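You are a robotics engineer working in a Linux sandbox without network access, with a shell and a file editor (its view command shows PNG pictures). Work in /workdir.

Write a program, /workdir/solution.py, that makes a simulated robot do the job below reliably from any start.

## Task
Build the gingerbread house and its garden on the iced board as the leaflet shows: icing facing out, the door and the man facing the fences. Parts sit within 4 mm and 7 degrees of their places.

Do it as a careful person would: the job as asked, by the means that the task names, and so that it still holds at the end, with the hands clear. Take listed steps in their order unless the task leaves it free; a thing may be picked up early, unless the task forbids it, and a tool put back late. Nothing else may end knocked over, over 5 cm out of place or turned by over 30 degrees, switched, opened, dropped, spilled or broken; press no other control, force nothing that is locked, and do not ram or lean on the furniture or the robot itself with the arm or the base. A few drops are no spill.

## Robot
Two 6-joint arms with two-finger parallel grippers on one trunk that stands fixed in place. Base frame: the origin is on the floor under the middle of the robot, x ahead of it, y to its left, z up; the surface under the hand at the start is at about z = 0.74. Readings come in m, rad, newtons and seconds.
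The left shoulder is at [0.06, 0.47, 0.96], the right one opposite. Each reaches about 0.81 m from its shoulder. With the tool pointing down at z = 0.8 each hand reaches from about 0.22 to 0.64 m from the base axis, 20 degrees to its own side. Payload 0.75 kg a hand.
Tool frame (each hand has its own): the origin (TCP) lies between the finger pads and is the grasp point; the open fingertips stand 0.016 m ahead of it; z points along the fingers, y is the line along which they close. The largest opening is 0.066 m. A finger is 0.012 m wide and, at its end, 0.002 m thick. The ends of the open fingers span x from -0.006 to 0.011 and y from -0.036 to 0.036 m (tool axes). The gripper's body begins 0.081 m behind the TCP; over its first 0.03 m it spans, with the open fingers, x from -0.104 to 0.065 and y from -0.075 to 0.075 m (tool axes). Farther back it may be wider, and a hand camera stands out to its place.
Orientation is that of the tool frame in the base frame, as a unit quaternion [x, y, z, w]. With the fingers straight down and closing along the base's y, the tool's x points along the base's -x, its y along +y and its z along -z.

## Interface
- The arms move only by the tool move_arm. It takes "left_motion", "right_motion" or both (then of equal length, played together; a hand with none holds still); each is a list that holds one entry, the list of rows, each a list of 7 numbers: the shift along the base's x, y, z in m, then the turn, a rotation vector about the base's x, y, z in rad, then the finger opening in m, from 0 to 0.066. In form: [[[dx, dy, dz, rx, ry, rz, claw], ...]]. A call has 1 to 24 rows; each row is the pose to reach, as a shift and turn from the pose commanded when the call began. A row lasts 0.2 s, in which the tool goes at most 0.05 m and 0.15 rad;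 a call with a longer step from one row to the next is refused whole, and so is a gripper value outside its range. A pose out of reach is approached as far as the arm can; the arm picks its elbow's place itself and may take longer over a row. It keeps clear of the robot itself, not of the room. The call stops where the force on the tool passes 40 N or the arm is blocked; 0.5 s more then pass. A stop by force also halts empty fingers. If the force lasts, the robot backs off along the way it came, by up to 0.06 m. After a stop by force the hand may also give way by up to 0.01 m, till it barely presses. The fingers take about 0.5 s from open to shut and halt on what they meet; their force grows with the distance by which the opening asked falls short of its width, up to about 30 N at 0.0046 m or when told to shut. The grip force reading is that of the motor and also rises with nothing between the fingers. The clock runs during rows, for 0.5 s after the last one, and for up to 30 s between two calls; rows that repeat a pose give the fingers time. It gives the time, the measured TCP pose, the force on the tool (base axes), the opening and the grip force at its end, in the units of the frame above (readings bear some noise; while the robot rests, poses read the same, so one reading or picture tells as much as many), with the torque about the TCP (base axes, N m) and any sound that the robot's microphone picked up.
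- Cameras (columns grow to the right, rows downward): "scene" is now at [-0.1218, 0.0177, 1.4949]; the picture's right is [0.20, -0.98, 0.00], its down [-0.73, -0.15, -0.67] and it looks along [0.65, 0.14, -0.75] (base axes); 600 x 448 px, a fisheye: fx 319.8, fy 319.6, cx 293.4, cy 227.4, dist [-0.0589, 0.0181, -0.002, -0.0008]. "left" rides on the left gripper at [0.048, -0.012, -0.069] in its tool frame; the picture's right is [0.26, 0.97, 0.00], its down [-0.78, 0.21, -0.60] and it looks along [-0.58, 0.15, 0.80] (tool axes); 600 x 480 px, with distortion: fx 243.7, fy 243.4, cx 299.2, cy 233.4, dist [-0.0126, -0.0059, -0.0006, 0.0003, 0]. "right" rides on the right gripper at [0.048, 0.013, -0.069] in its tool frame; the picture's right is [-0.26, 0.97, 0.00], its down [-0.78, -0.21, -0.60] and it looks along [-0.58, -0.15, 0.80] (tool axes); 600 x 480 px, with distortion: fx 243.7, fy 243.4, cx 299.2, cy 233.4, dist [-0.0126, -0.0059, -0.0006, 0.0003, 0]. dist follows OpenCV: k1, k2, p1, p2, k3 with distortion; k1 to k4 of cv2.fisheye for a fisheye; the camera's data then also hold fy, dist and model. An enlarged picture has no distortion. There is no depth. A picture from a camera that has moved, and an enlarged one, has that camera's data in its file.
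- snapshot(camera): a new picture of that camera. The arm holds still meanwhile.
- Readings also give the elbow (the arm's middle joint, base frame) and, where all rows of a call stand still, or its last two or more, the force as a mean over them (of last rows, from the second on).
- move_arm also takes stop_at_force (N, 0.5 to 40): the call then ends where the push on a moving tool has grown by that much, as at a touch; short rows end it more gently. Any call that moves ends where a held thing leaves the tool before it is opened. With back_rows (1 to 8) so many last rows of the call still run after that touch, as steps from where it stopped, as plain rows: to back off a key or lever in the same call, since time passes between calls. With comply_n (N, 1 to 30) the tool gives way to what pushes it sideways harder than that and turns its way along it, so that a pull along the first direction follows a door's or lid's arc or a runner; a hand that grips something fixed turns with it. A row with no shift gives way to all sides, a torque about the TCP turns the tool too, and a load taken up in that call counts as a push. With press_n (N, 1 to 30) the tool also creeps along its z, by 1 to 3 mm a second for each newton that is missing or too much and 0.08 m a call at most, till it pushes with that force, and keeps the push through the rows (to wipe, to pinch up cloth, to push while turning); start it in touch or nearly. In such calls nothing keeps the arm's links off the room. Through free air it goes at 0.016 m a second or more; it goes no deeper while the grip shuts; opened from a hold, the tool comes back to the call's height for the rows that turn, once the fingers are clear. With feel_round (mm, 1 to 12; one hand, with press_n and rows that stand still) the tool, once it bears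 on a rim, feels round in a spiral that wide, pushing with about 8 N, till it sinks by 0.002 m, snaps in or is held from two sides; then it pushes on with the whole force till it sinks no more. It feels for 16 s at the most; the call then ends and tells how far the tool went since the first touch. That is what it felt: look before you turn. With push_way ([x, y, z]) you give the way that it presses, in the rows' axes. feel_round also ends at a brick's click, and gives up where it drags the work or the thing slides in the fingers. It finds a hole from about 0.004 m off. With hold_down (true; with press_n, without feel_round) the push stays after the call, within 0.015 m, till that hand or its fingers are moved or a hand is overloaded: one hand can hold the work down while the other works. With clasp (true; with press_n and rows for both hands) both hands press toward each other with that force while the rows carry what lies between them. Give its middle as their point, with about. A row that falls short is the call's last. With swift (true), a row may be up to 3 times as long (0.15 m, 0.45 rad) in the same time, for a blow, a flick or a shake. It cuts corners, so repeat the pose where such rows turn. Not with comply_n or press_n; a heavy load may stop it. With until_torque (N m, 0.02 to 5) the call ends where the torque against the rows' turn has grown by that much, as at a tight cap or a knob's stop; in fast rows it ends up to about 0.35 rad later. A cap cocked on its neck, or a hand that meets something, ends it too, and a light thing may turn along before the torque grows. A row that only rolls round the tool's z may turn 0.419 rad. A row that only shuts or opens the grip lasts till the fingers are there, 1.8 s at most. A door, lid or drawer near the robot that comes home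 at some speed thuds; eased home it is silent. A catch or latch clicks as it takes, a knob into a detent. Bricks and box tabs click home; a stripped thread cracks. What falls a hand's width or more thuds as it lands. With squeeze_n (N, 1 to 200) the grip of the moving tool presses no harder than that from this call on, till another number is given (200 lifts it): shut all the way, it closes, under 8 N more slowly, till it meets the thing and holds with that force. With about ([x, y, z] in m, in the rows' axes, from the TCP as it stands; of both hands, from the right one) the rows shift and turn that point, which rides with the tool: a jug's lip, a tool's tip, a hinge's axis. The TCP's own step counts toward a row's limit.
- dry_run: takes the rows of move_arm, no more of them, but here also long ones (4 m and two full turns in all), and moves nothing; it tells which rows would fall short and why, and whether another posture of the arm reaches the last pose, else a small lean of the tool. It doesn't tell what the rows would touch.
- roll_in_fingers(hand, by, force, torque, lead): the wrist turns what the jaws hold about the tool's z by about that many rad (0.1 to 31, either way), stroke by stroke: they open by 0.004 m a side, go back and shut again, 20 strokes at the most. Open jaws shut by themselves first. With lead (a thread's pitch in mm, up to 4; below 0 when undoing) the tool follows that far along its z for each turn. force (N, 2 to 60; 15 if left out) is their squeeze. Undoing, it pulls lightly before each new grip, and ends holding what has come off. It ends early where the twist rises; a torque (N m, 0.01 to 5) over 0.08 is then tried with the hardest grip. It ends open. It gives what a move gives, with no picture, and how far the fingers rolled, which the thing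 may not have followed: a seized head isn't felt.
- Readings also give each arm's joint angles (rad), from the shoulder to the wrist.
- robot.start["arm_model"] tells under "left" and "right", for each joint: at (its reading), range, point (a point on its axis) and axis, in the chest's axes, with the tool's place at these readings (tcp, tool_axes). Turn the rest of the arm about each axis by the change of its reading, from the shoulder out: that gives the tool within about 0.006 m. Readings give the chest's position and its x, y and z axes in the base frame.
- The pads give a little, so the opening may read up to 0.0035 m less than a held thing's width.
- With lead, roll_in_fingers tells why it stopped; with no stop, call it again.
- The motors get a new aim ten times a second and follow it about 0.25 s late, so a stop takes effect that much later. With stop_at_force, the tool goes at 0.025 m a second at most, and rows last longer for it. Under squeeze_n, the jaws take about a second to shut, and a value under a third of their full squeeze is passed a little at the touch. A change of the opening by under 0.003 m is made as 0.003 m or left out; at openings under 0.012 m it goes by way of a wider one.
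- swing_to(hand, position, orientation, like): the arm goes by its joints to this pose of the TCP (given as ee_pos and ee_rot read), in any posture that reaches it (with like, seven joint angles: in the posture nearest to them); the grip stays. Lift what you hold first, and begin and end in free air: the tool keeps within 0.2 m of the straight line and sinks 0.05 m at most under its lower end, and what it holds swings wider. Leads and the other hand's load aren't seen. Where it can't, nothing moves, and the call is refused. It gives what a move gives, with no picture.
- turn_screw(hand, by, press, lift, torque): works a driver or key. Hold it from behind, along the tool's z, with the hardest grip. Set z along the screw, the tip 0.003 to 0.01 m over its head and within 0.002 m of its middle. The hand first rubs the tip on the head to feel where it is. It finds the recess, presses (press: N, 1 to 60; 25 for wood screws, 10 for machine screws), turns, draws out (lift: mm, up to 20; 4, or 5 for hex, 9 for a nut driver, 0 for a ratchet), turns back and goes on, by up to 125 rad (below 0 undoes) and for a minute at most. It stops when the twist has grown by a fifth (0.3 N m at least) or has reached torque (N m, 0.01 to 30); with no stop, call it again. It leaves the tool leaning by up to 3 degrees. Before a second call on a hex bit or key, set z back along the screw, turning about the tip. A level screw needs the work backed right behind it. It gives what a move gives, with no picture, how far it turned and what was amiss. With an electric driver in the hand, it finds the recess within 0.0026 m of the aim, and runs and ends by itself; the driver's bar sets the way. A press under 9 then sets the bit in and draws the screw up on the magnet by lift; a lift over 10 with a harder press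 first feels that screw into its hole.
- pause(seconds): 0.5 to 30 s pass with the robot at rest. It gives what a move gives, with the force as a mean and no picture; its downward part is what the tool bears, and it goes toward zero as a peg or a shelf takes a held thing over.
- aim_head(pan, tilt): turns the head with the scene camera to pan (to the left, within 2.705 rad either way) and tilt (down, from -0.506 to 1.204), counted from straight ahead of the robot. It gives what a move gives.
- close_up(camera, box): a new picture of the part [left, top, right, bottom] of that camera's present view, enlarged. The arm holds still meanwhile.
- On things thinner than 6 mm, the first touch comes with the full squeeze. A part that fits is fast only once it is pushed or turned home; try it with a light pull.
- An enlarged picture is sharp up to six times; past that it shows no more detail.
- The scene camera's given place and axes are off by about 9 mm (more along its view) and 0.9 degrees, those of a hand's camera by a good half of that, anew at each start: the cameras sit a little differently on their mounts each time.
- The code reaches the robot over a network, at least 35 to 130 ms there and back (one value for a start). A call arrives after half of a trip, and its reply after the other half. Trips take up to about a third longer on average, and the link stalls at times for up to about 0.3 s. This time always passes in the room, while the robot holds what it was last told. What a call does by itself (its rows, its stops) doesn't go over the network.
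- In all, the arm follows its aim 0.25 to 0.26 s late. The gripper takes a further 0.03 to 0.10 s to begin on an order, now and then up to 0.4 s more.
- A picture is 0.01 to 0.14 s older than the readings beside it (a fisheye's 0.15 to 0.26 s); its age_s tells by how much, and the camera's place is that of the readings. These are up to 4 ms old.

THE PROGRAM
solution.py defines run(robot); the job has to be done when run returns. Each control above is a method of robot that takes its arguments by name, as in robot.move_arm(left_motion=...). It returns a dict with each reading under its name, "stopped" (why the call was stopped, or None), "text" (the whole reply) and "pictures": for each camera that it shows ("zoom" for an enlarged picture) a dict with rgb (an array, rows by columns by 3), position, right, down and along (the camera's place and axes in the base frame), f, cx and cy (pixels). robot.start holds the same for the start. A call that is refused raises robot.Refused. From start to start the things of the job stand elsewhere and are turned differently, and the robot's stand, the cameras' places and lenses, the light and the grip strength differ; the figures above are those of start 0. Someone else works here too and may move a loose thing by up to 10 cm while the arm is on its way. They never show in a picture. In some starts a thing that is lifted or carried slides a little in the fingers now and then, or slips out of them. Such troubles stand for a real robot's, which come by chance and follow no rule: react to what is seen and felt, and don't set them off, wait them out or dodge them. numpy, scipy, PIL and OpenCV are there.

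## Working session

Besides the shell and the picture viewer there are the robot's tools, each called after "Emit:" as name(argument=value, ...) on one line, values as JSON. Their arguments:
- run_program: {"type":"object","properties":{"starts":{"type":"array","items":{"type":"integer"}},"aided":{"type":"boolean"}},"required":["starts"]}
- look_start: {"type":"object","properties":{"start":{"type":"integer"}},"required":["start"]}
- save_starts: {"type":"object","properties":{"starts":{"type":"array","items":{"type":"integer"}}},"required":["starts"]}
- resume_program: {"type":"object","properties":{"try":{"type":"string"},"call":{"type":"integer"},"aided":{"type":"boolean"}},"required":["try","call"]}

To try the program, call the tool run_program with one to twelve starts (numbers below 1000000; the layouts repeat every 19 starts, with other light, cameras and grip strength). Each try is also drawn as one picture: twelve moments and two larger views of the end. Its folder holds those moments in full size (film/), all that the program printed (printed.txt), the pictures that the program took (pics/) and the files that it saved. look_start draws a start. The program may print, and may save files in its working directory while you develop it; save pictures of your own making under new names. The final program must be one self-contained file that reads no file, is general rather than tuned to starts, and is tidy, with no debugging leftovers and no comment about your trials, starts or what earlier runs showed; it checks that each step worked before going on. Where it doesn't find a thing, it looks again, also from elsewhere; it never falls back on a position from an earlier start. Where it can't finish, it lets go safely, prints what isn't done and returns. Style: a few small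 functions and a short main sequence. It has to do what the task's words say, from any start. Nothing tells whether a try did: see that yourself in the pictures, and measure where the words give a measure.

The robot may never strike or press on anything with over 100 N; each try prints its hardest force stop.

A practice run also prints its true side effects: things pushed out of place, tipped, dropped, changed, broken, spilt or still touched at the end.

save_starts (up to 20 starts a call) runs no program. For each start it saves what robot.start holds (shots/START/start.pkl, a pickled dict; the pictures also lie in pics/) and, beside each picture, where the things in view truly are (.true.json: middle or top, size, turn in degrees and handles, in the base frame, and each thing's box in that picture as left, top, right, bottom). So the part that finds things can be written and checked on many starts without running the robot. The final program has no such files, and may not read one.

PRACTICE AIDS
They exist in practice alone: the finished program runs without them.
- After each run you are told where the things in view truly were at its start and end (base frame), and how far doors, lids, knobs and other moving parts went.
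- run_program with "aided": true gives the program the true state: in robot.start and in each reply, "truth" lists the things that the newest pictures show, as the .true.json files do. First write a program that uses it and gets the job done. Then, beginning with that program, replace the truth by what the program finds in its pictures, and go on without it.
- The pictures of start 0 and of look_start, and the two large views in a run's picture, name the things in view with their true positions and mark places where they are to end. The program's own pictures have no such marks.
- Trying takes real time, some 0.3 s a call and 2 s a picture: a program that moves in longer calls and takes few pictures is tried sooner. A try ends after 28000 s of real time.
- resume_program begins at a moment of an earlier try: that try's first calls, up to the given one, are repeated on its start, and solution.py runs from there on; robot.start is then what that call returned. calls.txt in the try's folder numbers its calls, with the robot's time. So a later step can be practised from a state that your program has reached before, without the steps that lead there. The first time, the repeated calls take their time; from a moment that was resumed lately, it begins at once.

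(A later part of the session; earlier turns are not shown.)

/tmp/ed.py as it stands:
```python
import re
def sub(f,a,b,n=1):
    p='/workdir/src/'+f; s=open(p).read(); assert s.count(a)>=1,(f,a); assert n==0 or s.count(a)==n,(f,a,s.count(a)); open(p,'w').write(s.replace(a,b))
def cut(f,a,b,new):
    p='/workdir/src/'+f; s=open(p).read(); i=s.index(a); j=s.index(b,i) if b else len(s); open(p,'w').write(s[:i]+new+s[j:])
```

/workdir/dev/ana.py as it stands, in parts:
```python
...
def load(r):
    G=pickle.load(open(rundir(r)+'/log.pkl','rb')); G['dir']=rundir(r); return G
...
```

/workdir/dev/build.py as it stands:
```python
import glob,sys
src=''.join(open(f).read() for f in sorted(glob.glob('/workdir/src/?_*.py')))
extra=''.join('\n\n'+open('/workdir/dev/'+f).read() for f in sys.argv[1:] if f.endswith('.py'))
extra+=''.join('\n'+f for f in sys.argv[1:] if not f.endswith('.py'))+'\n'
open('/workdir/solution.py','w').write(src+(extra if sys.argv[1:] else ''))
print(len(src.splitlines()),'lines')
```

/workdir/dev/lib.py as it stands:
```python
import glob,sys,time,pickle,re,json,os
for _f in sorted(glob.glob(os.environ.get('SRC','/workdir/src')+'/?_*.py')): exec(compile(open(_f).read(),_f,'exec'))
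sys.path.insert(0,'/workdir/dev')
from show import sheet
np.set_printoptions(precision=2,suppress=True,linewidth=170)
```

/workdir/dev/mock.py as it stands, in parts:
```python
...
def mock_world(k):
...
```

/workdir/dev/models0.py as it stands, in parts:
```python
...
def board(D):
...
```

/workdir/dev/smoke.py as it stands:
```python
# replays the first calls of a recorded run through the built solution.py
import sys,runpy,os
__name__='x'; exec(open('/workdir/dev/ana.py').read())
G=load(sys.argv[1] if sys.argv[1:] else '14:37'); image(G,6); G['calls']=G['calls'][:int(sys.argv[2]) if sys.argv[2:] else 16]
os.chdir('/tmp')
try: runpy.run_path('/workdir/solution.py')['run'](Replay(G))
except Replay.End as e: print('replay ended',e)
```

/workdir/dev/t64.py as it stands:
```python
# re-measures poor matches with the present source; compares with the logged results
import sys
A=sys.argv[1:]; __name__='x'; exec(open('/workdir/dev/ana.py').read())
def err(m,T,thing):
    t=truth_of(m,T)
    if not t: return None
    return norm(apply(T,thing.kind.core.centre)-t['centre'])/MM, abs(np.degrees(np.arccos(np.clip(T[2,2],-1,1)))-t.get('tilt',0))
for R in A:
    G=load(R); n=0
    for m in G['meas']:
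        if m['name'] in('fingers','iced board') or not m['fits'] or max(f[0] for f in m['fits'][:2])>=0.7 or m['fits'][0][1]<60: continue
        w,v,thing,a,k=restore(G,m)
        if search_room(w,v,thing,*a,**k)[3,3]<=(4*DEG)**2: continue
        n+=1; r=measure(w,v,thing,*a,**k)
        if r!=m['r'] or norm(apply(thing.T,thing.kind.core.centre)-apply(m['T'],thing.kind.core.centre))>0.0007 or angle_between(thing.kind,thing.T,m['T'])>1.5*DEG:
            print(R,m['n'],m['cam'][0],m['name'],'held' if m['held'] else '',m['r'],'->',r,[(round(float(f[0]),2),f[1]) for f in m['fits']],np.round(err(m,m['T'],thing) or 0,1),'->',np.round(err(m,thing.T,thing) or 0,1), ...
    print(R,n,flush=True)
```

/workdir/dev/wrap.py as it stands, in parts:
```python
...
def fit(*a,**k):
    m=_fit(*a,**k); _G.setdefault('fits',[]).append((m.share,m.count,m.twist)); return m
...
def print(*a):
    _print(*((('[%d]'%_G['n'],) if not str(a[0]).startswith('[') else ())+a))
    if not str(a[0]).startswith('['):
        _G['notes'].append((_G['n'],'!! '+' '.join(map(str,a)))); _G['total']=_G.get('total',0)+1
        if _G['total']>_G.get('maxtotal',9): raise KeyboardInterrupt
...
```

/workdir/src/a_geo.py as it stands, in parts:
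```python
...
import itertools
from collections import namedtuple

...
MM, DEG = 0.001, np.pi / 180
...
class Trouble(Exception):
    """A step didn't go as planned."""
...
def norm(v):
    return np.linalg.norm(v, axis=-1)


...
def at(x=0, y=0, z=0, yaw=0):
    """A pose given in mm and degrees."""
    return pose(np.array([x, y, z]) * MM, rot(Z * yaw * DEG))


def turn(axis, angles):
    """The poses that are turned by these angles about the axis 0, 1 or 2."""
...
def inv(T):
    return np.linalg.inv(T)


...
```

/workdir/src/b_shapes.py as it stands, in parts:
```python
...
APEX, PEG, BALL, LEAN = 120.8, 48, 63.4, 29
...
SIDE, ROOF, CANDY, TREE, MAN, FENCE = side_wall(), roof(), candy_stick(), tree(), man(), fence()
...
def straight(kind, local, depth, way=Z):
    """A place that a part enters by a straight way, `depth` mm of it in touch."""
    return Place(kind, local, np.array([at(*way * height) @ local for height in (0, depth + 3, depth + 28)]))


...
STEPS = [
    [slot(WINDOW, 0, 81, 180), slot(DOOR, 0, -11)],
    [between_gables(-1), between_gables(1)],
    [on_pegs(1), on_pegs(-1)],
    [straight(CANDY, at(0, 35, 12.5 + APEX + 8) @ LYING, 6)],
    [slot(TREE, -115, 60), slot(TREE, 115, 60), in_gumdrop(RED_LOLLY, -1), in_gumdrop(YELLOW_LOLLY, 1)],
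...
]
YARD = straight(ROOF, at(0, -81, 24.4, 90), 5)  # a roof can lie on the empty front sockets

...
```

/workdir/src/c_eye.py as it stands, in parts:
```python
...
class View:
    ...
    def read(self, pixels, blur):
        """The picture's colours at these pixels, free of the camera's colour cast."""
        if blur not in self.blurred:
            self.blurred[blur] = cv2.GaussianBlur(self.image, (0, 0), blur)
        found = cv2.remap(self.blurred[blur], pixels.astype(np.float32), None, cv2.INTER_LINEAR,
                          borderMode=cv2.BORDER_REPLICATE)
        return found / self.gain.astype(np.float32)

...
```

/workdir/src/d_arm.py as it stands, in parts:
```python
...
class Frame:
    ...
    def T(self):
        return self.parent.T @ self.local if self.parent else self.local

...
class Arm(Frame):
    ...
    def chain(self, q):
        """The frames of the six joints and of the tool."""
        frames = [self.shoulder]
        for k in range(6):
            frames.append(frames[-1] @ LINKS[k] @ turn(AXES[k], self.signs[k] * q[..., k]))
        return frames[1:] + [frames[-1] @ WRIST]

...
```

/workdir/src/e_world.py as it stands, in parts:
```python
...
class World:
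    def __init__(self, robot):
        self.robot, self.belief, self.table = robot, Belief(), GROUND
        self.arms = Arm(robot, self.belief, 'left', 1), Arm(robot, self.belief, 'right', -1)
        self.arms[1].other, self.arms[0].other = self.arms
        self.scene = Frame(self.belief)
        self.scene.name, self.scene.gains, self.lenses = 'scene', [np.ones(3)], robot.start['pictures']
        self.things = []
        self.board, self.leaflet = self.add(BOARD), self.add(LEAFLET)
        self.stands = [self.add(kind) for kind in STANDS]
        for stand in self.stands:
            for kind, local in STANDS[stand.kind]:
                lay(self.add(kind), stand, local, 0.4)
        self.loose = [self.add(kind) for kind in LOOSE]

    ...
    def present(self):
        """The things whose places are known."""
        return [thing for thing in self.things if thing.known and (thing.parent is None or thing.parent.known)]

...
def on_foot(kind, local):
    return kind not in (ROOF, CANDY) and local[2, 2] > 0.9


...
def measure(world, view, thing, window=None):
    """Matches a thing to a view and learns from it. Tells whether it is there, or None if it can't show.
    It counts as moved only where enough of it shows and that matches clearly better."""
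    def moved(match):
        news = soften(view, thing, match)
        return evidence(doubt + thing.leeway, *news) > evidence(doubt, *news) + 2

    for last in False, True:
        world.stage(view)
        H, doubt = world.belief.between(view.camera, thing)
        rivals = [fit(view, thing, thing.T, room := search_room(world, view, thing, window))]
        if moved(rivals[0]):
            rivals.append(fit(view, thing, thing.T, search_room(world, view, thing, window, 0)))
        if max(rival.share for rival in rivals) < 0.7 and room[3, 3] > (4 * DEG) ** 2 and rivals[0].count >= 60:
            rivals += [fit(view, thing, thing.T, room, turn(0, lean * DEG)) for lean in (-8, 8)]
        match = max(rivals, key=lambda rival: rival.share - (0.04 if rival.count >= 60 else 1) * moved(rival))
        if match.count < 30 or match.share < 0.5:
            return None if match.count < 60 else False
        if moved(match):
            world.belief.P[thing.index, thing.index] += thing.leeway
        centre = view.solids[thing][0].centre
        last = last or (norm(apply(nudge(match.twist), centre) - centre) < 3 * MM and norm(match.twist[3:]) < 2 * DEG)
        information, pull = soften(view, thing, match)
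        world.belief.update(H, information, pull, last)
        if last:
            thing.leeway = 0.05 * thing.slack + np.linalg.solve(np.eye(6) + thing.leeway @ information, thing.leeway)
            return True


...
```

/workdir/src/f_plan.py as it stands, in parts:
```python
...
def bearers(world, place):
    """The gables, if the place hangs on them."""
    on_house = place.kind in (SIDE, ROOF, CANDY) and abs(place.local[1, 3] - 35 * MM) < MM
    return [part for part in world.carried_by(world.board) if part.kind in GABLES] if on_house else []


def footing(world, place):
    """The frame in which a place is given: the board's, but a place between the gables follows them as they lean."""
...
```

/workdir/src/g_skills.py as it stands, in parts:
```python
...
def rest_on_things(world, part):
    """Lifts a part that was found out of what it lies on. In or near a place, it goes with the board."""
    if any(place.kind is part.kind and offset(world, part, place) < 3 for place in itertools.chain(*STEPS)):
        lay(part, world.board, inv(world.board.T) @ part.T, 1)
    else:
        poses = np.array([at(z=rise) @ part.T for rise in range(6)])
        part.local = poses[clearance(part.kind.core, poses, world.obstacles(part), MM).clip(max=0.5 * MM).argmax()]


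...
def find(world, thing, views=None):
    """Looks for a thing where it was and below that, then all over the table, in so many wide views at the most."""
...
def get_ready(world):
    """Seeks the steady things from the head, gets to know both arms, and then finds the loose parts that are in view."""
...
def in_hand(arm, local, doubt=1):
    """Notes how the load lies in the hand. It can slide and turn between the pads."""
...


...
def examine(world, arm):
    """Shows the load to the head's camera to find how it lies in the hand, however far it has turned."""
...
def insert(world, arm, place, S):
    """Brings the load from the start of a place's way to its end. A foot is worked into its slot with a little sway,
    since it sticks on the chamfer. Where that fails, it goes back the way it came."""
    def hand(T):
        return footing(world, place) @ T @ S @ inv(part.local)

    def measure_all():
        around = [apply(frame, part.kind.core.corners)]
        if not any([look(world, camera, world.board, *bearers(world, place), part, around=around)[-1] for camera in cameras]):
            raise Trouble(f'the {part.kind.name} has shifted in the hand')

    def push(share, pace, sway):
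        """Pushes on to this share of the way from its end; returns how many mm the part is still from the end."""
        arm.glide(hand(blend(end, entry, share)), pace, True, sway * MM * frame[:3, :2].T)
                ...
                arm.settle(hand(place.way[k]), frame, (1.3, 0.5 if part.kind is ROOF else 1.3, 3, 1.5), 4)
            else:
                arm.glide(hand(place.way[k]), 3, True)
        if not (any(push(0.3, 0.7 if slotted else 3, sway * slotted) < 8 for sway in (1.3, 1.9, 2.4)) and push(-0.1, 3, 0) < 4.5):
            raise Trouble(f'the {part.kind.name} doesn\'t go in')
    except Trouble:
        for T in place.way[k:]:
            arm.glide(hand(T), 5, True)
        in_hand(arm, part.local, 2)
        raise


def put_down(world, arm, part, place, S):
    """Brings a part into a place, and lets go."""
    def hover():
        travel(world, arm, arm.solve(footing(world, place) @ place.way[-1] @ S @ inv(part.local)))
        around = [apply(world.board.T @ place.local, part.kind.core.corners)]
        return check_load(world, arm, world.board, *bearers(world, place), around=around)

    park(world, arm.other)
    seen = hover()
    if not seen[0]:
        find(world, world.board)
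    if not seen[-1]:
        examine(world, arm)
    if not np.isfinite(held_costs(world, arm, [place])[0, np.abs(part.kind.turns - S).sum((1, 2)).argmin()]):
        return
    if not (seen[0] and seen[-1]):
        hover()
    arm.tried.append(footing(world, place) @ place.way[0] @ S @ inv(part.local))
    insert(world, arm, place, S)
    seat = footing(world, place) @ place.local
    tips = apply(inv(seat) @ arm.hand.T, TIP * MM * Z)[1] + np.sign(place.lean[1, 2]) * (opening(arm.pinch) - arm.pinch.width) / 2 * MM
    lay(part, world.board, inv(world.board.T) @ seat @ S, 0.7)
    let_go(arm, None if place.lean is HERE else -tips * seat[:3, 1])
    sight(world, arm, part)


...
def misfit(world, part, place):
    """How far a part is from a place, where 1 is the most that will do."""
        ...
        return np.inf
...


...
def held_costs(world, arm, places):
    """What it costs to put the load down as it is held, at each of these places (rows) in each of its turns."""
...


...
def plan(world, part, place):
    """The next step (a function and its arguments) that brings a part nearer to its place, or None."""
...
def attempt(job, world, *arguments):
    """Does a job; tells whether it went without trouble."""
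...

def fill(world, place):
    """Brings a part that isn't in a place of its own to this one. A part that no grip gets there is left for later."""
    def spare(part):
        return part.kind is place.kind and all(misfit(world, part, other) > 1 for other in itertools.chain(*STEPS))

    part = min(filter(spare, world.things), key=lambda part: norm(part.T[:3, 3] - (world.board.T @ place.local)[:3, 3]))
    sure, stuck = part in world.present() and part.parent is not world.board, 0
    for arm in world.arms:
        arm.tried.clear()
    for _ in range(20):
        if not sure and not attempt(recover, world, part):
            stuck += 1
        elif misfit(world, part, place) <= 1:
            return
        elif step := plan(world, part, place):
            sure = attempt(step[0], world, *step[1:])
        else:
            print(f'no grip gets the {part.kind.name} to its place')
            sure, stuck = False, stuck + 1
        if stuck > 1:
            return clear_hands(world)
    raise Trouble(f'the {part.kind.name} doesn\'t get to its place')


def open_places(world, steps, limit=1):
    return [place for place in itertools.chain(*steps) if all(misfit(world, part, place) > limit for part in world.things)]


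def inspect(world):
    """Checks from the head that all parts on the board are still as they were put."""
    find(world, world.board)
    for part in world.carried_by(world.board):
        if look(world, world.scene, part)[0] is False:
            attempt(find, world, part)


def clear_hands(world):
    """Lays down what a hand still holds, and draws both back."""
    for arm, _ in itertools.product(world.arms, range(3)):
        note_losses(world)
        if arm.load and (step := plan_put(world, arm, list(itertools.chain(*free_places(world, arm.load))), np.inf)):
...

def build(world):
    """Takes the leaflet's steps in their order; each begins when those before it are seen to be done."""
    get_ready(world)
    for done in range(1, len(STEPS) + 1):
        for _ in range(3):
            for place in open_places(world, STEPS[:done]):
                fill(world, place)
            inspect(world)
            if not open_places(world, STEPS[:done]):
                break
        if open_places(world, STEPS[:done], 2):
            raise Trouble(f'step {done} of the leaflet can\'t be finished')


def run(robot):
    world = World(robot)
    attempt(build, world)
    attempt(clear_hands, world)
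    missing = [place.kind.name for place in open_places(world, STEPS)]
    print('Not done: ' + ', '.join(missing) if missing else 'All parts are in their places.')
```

View /workdir/pics/m.png

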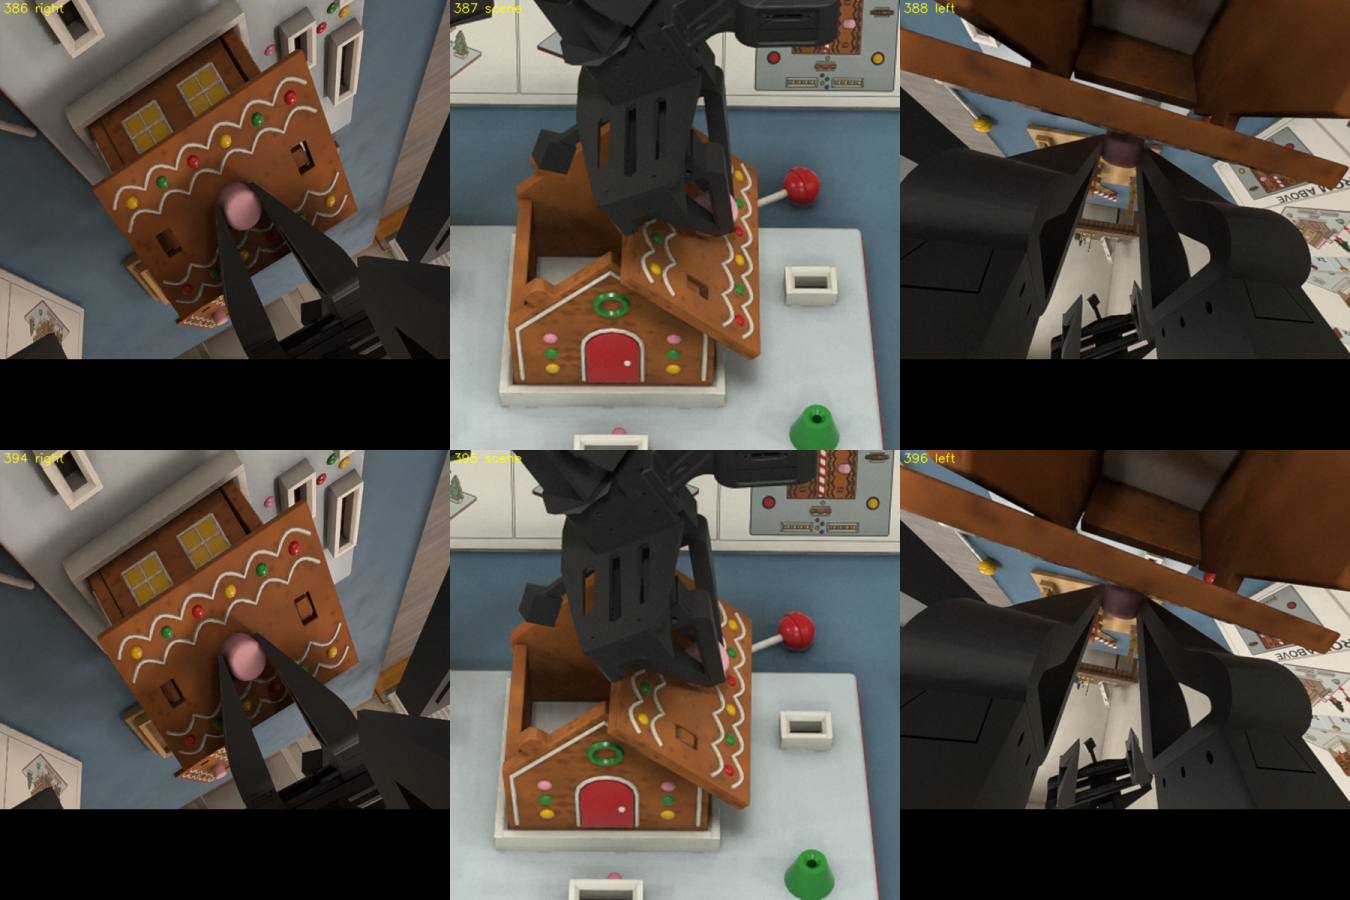

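```bash
cd /workdir && head -20 src/a_geo.py && cat > /tmp/e3.py <<'EOF'
exec(open('/tmp/ed.py').read())
sub('e_world.py','''        if max(rival.share for rival in rivals) < 0.7 and room[3, 3] > (4 * DEG) ** 2 and rivals[0].count >= 60:
            rivals += [fit(view, thing, thing.T, room, turn(0, lean * DEG)) for lean in (-8, 8)]
''','''        may_lean = thing.parent is world.board and on_foot(thing.kind, thing.local) and room[3, 3] > (4 * DEG) ** 2
        if may_lean and rivals[0].count >= 60 and max(rival.share for rival in rivals) < 0.7:
            leaning = (fit(view, thing, thing.T, room, turn(0, angle * DEG)) for angle in (-8, 8))
            rivals += [rival for rival in leaning if rival.share > 0.75]
''')
sub('e_world.py','''        self.things = []
''','''        self.things, self.misses, self.jams = [], Counter(), 0
''')
sub('a_geo.py','from collections import namedtuple','from collections import Counter, namedtuple')
sub('g_skills.py','''    since it sticks on the chamfer. Where that fails, it goes back the way it came."""
    def hand(T):
        return footing(world, place) @ T @ S @ inv(part.local)
''','''    since it sticks on the chamfer. Where that fails, it goes back the way it came; after two such jams it aims a little aside."""
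    def hand(T):
        return footing(world, place) @ at(y=(0, 0, 1.2, -1.2)[world.jams % 4]) @ T @ S @ inv(part.local)
''')
sub('g_skills.py','''        in_hand(arm, part.local, 2)
        raise
''','''        in_hand(arm, part.local, 2)
        world.jams += 1
        raise
    world.jams = 0
''')
sub('g_skills.py','''    if not seen[0]:
        find(world, world.board)
    if not seen[-1]:
        examine(world, arm)
    if not np.isfinite(held_costs(world, arm, [place])[0, np.abs(part.kind.turns - S).sum((1, 2)).argmin()]):
        return
''','''    if not seen[0]:
        inspect(world)
    if not seen[-1]:
        examine(world, arm)
    if too_early(world, place) or np.isinf(held_costs(world, arm, [place])[0, np.abs(part.kind.turns - S).sum((1, 2)).argmin()]):
        return
''')
cut('g_skills.py','def fill(world, place):','def inspect(world):','''def fill(world, place):
    """Brings a part that isn't in a place of its own to this one. Where that can't be done now, it is left for later."""
    def spare(part):
        return part.kind is place.kind and all(misfit(world, part, other) > 1 for other in PLACES)

    part = min(filter(spare, world.things), key=lambda part: norm(part.T[:3, 3] - (world.board.T @ place.local)[:3, 3]))
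    sure, stuck = part in world.present() and part.parent is not world.board, 0
    for arm in world.arms:
        arm.tried.clear()
    for _ in range(20):
        if not sure and not attempt(recover, world, part):
            stuck += 1
        elif is_filled(world, place):
            return
        elif too_early(world, place):
            break
        elif step := plan(world, part, place):
            sure = attempt(step[0], world, *step[1:])
        else:
            print(f'no grip gets the {part.kind.name} to its place')
            sure, stuck = False, stuck + 1
        if stuck > 1:
            break
    clear_hands(world)


def is_filled(world, place, limit=1):
    return any(misfit(world, part, place) <= limit for part in world.things)


def due(world, steps=STEPS):
    """The open places of the first step that isn't done. Where three tries did no better, nearly right has to do."""
    for step in steps:
        if places := [place for place in step if not is_filled(world, place, 1 if world.misses[id(place)] < 3 else 2)]:
            return places


def too_early(world, place):
    """Tells whether a roof at this place would cover a wall or gable that has to be set right."""
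    return place.kind is ROOF and bearers(world, place) and due(world, STEPS[:2])


''')
cut('g_skills.py','def build(world):',None,'''def build(world):
    """Takes the leaflet's steps in their order. It inspects the work after each step and each part of the house."""
    get_ready(world)
    for _ in range(4 * len(PLACES)):
        if not (places := due(world)):
            return
        place = min(places, key=lambda place: world.misses[id(place)])
        if world.misses[id(place)] == 3:
            raise Trouble(f'the {place.kind.name} doesn\\'t get to its place')
        fill(world, place)
        if len(places) == 1 or bearers(world, place):
            inspect(world)
        world.misses[id(place)] += not is_filled(world, place)


def run(robot):
    world = World(robot)
    attempt(build, world)
    attempt(clear_hands, world)
    missing = [place.kind.name for place in PLACES if not is_filled(world, place)]
    print('Not done: ' + ', '.join(missing) if missing else 'All parts are in their places.')
''')
sub('g_skills.py','itertools.chain(*STEPS)','PLACES',0)
sub('b_shapes.py','YARD = straight(','PLACES = list(itertools.chain(*STEPS))\nYARD = straight(')
EOF
timeout 20 python /tmp/e3.py; grep -n "open_places\|chain(\*STEPS)" src/*.py dev/x4.py dev/mock.py dev/smoke.py dev/wrap.py
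```

```text
"""Builds the gingerbread house and its garden.

Models of the parts are matched to the pictures. A Kalman filter turns the matches into the poses of the parts
and the errors of the arms and cameras. For each part a planner then picks grips, with a hand-over or a stop on
the way where one arm can't do it all, and each step is checked before the next is planned.
"""
import functools
import itertools
from collections import namedtuple

import cv2
import numpy as np
from scipy.linalg import block_diag
from scipy.sparse.csgraph import dijkstra
from scipy.spatial import ConvexHull
from scipy.spatial.distance import cdist
from scipy.spatial.transform import Rotation

MM, DEG = 0.001, np.pi / 180
X, Y, Z = np.eye(3)
src/b_shapes.py:249:PLACES = list(itertools.chain(*STEPS))
dev/x4.py:10:    w=World(robot); get_ready(w); P=list(itertools.chain(*STEPS))
dev/mock.py:56:    else: s+=('%.0f'%(np.arccos(step[3].lean[2,2])/DEG) if any(step[3].local is p.local for p in itertools.chain(*STEPS)) else 'YARD' if step[3].local is YARD.local else 'TABLE')+f'(z{(w.board.T@step[3].local@step[4]@inv(part.local))[2,2]:.1f})'
dev/mock.py:72:    for place in itertools.chain(*STEPS):
dev/mock.py:73:        if not any(t.known and t.kind is place.kind and all(misfit(w,t,o)>1 for o in itertools.chain(*STEPS)) for t in w.things): continue
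```

```bash
cd /workdir && cat > /tmp/e4.py <<'EOF'
exec(open('/tmp/ed.py').read())
sub('g_skills.py','''all(misfit(world, part, other) > 1 for other in PLACES)''','''all(other is place or misfit(world, part, other) > 3 for other in PLACES)''')
EOF
timeout 20 python /tmp/e4.py
cat > dev/t65.py <<'EOF'
# the whole build in the mock, with a wall that comes to lean before a roof goes on
import sys
A=sys.argv[1:]; __name__='x'; exec(open('/workdir/dev/mock.py').read())
def get_ready(w): pass
_cl=check_load; _fill=fill
def fill(w,p): print('|',p.kind.name[:6].upper(),end=' '); _fill(w,p)
def check_load(w,arm,*more,**k):
    global count
    if arm.load.kind is ROOF and more and len(more)>1:
        count+=1
        if count==WHEN:
            wall=[t for t in w.things if t.kind is SIDE][WHICH]; wall.local=wall.local@turn(0,-9*DEG); print('*LEAN*',end=' ')
    return _cl(w,arm,*more,**k)
for k in map(int,A):
  for WHEN,WHICH in (1,0),(2,1),(2,0):
    count=0; w=mock_world(k); print('==',k,WHEN,WHICH)
    try: attempt(build,w)
    except SystemExit: print('exit')
    print([p.kind.name for p in PLACES if not is_filled(w,p)],dict(w.misses).values())
EOF
export OMP_NUM_THREADS=1 OPENBLAS_NUM_THREADS=1; cd dev; (timeout 560 python t65.py 14 8 > /tmp/a1.txt 2>&1 & timeout 560 python t65.py 0 9 > /tmp/a2.txt 2>&1; wait); cat /tmp/a1.txt /tmp/a2.txt | sed 's/([^)]*)//g; s/{[^}]*}//g' | sed 's/.*| ROOF\(.*\*LEAN\)/ROOF\1/; s/| TREE.*FENCE//' | cut -c1-420
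```

```text
== 14 1 0
ROOF pick:l put_:lYARD pick:r put_:r0 *LEAN* | SIDE W pick:r put_:r0 | ROOF pick:l put_:l0 | ROOF pick:r put_:r0 | CANDY  pick:r put_:r0  pick:r put_:r0 [] dict_values
== 14 2 1
ROOF pick:l put_:l0 *LEAN* | SIDE W NOGRIP[9s] no grip gets the side wall to its place
NOGRIP[9s] no grip gets the side wall to its place
| SIDE W NOGRIP[9s] no grip gets the side wall to its place
NOGRIP[9s] no grip gets the side wall to its place
| SIDE W NOGRIP[9s] no grip gets the side wall to its place
NOGRIP[8s] no grip gets the side wall to its place
the side wall doesn't get to its place
['side wall', 'roof', 'candy stick', 'tree', 'tree', 'red lollipop', 'yellow lollipop', 'man', 'fence', 'fence'] dict_values
== 14 2 0
ROOF pick:l put_:l0 *LEAN* | SIDE W NOGRIP[5s] no grip gets the side wall to its place
NOGRIP[5s] no grip gets the side wall to its place
| SIDE W NOGRIP[5s] no grip gets the side wall to its place
NOGRIP[5s] no grip gets the side wall to its place
| SIDE W NOGRIP[5s] no grip gets the side wall to its place
NOGRIP[5s] no grip gets the side wall to its place
the side wall doesn't get to its place
['side wall', 'roof', 'candy stick', 'tree', 'tree', 'red lollipop', 'yellow lollipop', 'man', 'fence', 'fence'] dict_values
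== 8 1 0
ROOF pick:l put_:lYARD pick:r put_:r0  *LEAN* | SIDE W pick:r put_:r0 | ROOF pick:l put_:l0 | ROOF pick:r put_:r0 | CANDY  pick:r put_:r0  pick:r put_:r0 [] dict_values
== 8 2 1
ROOF pick:l put_:l0 *LEAN* | SIDE W pick:l put_:l16 ROUTEFAIL [0.82 0.71 1.17 0.05 1.22 0.8 ] [0.69 0.5  1.57 0.24 0.88 0.7 ] [ 1.   12.93] [-0.75 -0.46  1.95  0.    1.65 -0.75]
exit
['side wall', 'roof', 'candy stick', 'tree', 'tree', 'red lollipop', 'yellow lollipop', 'man', 'fence', 'fence'] dict_values
== 8 2 0
ROOF pick:l put_:l0 *LEAN* | SIDE W NOGRIP[5s] no grip gets the side wall to its place
NOGRIP[7s] no grip gets the side wall to its place
| SIDE W NOGRIP[5s] no grip gets the side wall to its place
NOGRIP[5s] no grip gets the side wall to its place
| SIDE W NOGRIP[6s] no grip gets the side wall to its place
NOGRIP[5s] no grip gets the side wall to its place
the side wall doesn't get to its place
['side wall', 'roof', 'candy stick', 'tree', 'tree', 'red lollipop', 'yellow lollipop', 'man', 'fence', 'fence'] dict_values
== 0 1 0
ROOF pick:l put_:lYARD  pick:r put_:r0  *LEAN* | SIDE W pick:r put_:r0 | ROOF pick:l put_:l0 | ROOF pick:r put_:r0 | CANDY  pick:r put_:r0  pick:r put_:r0 [] dict_values
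== 0 2 1
ROOF pick:l put_:l0 *LEAN* | SIDE W NOGRIP[8s] no grip gets the side wall to its place
NOGRIP[8s] no grip gets the side wall to its place
| SIDE W NOGRIP[8s] no grip gets the side wall to its place
NOGRIP[8s] no grip gets the side wall to its place
| SIDE W NOGRIP[8s] no grip gets the side wall to its place
NOGRIP[8s] no grip gets the side wall to its place
the side wall doesn't get to its place
['side wall', 'roof', 'candy stick', 'tree', 'tree', 'red lollipop', 'yellow lollipop', 'man', 'fence', 'fence'] dict_values
== 0 2 0
ROOF pick:l put_:l0 *LEAN* | SIDE W NOGRIP[4s] no grip gets the side wall to its place
NOGRIP[4s] no grip gets the side wall to its place
| SIDE W NOGRIP[4s] no grip gets the side wall to its place
NOGRIP[4s] no grip gets the side wall to its place
| SIDE W NOGRIP[4s] no grip gets the side wall to its place
NOGRIP[5s] no grip gets the side wall to its place
the side wall doesn't get to its place
['side wall', 'roof', 'candy stick', 'tree', 'tree', 'red lollipop', 'yellow lollipop', 'man', 'fence', 'fence'] dict_values
== 9 1 0
ROOF pick:l put_:lYARD  pick:r put_:r0 *LEAN* | SIDE W NOGRIP[9s] no grip gets the side wall to its place
NOGRIP[8s] no grip gets the side wall to its place
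| SIDE W NOGRIP[9s] no grip gets the side wall to its place
NOGRIP[9s] no grip gets the side wall to its place
| SIDE W NOGRIP[9s] no grip gets the side wall to its place
NOGRIP[9s] no grip gets the side wall to its place
the side wall doesn't get to its place
['side wall', 'roof', 'roof', 'candy stick', 'tree', 'tree', 'red lollipop', 'yellow lollipop', 'man', 'fence', 'fence'] dict_values
== 9 2 1
ROOF pick:l put_:l0 *LEAN* | SIDE W NOGRIP[8s] no grip gets the side wall to its place
NOGRIP[9s] no grip gets the side wall to its place
| SIDE W NOGRIP[9s] no grip gets the side wall to its place
NOGRIP[8s] no grip gets the side wall to its place
| SIDE W NOGRIP[8s] no grip gets the side wall to its place
NOGRIP[8s] no grip gets the side wall to its place
the side wall doesn't get to its place
['side wall', 'roof', 'candy stick', 'tree', 'tree', 'red lollipop', 'yellow lollipop', 'man', 'fence', 'fence'] dict_values
== 9 2 0
ROOF pick:l put_:l0 *LEAN* | SIDE W NOGRIP[4s] no grip gets the side wall to its place
NOGRIP[4s] no grip gets the side wall to its place
| SIDE W NOGRIP[4s] no grip gets the side wall to its place
NOGRIP[5s] no grip gets the side wall to its place
| SIDE W NOGRIP[5s] no grip gets the side wall to its place
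NOGRIP[5s] no grip gets the side wall to its place
the side wall doesn't get to its place
['side wall', 'roof', 'candy stick', 'tree', 'tree', 'red lollipop', 'yellow lollipop', 'man', 'fence', 'fence'] dict_values
```

```bash
cd /workdir && cat > /tmp/e5.py <<'EOF'
exec(open('/tmp/ed.py').read())
sub('g_skills.py','''1 if world.misses[id(place)] < 3 else 2)''','''1 if world.misses[id(place)] < 3 else 3)''')
EOF
timeout 20 python /tmp/e5.py; export OMP_NUM_THREADS=1 OPENBLAS_NUM_THREADS=1; (timeout 400 python dev/t64.py 18:147 18:141 18:145 > /tmp/a1.txt 2>&1 &) ; timeout 60 python dev/build.py keep.py wrap.py "_G['maxtotal']=16" && timeout 500 python dev/smoke.py 18:140 330 2>&1 | tail -5; sleep 20; cat /tmp/a1.txt | cut -c1-200; cp -r src old/src_8
```

```text
2095 lines
           ~~~~~~~~~~~~~~~~~^^^^^^
  File "<string>", line 55, in call
x.Replay.End: close_up

calls 62 sim 166 s real 51 s cpu 50 s
18:147 378 s side wall  False -> True [(0.5, 448), (0.21, 433)] [7.1 8.6] -> [3.1 0.3]
18:147 380 s side wall  True -> True [(0.51, 450), (0.32, 450), (0.5, 450)] [9.7 4.2] -> [3.2 0.2]
18:147 17
18:141 15
18:145 14
```

```bash
cd /workdir && cat dev/smoke.py; timeout 100 python dev/ana.py 18:140 ls | grep '#' | head -3; timeout 500 python dev/smoke.py 18:140 330 2>&1 | tail -22 | cut -c1-160
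```

```text
# replays the first calls of a recorded run through the built solution.py
import sys,runpy,os
__name__='x'; exec(open('/workdir/dev/ana.py').read())
G=load(sys.argv[1] if sys.argv[1:] else '14:37'); image(G,6); G['calls']=G['calls'][:int(sys.argv[2]) if sys.argv[2:] else 16]
os.chdir('/tmp')
try: runpy.run_path('/workdir/solution.py')['run'](Replay(G))
except Replay.End as e: print('replay ended',e)
#69 pick_up left window gable
#80 hand_over left window gable
#97 put_down right window gable
e "/workdir/solution.py", line 1590, in locate
    searches.append(Search(world.picture(camera, spot[None], 1.8 * part.kind.core.radius), [(part.kind.look, HERE)], 3))
                           ~~~~~~~~~~~~~^^^^^^^^^^^^^^^^^^^^^^^^^^^^^^^^^^^^^^^^^^^^^^^^^
  File "/workdir/solution.py", line 2140, in _pic
    v=_picture(w,*a,**k); v.n=_G['n']; return v
  File "/workdir/solution.py", line 1168, in picture
    reply = self.robot.close_up(camera=camera.name, box=[int(v) for v in (*(middle - half), *(middle + half))])
  File "/workdir/solution.py", line 2131, in call
    try: o=getattr(s.r,name)(**kw)
           ~~~~~~~~~~~~~~~~~^^^^^^
  File "<string>", line 55, in call
x.Replay.End: close_up

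calls 62 sim 166 s real 51 s cpu 54 s
```

```bash
cd /workdir && grep -n "class Replay" -A16 dev/ana.py | cut -c1-220; cat dev/build.py; sed -n 55,70p runs/018_start140/calls.txt | tr '\n' ';'
```

```text
47:class Replay:
48-    class Refused(Exception): pass
49-    class End(BaseException): pass
50-    def __init__(s,G,n=0):
51-        s.G=G; s.i=next((i for i,c in enumerate(G['calls']) if c[0]>n),0); s.n=n
52-        s.start=dict(G['start'],pictures={c:dict({k:np.array(v) if isinstance(v,list) else v for k,v in json.load(open(G['dir']+f'/pics/000_{c}.json')).items()},rgb=cv2.imread(G['dir']+f'/pics/000_{c}.png')[...,::-1])
53-    def __getattr__(s,name):
54-        def call(**kw):
55-            if s.i>=len(s.G['calls']) or s.G['calls'][s.i][1]!=name: raise Replay.End(name)
56-            s.n,_,s.kw,o=s.G['calls'][s.i]; s.i+=1
57-            if 'refused' in o: raise s.Refused(o['refused'])
58-            o=dict(o); o['pictures']={c:dict(p,rgb=image(s.G,s.n)) for c,p in o['pictures'].items()}; return o
59-        return call
60-TRUE={'door gable':'gingerbread door gable','window gable':'gingerbread window gable','side wall':'gingerbread side wall','roof':'gingerbread roof','man':'gingerbread man','tree':'biscuit tree','fence':'wafer fence'}
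61-def truth_of(m,T):
62-    if m['name'] not in _KINDS: return None
63-    k=_KINDS[m['name']]; c=apply(T,k.core.centre); ts=[t for t in m['truth'] or () if t['name']==TRUE.get(m['name'],m['name'])]
import glob,sys
src=''.join(open(f).read() for f in sorted(glob.glob('/workdir/src/?_*.py')))
extra=''.join('\n\n'+open('/workdir/dev/'+f).read() for f in sys.argv[1:] if f.endswith('.py'))
extra+=''.join('\n'+f for f in sys.argv[1:] if not f.endswith('.py'))+'\n'
open('/workdir/solution.py','w').write(src+(extra if sys.argv[1:] else ''))
print(len(src.splitlines()),'lines')
55 145.4 s move_arm;56 145.5 s close_up;57 158.8 s move_arm;58 162.0 s move_arm;59 162.1 s close_up;60 162.6 s close_up;61 166.1 s move_arm;62 169.1 s move_arm;63 169.2 s close_up;64 178.0 s move_arm;65 181.0 s move_arm;66 181.1 s close_up;67 181.5 s close_up;68 187.3 s move_arm;69 187.4 s close_up;70 200.0 s move_arm;
```

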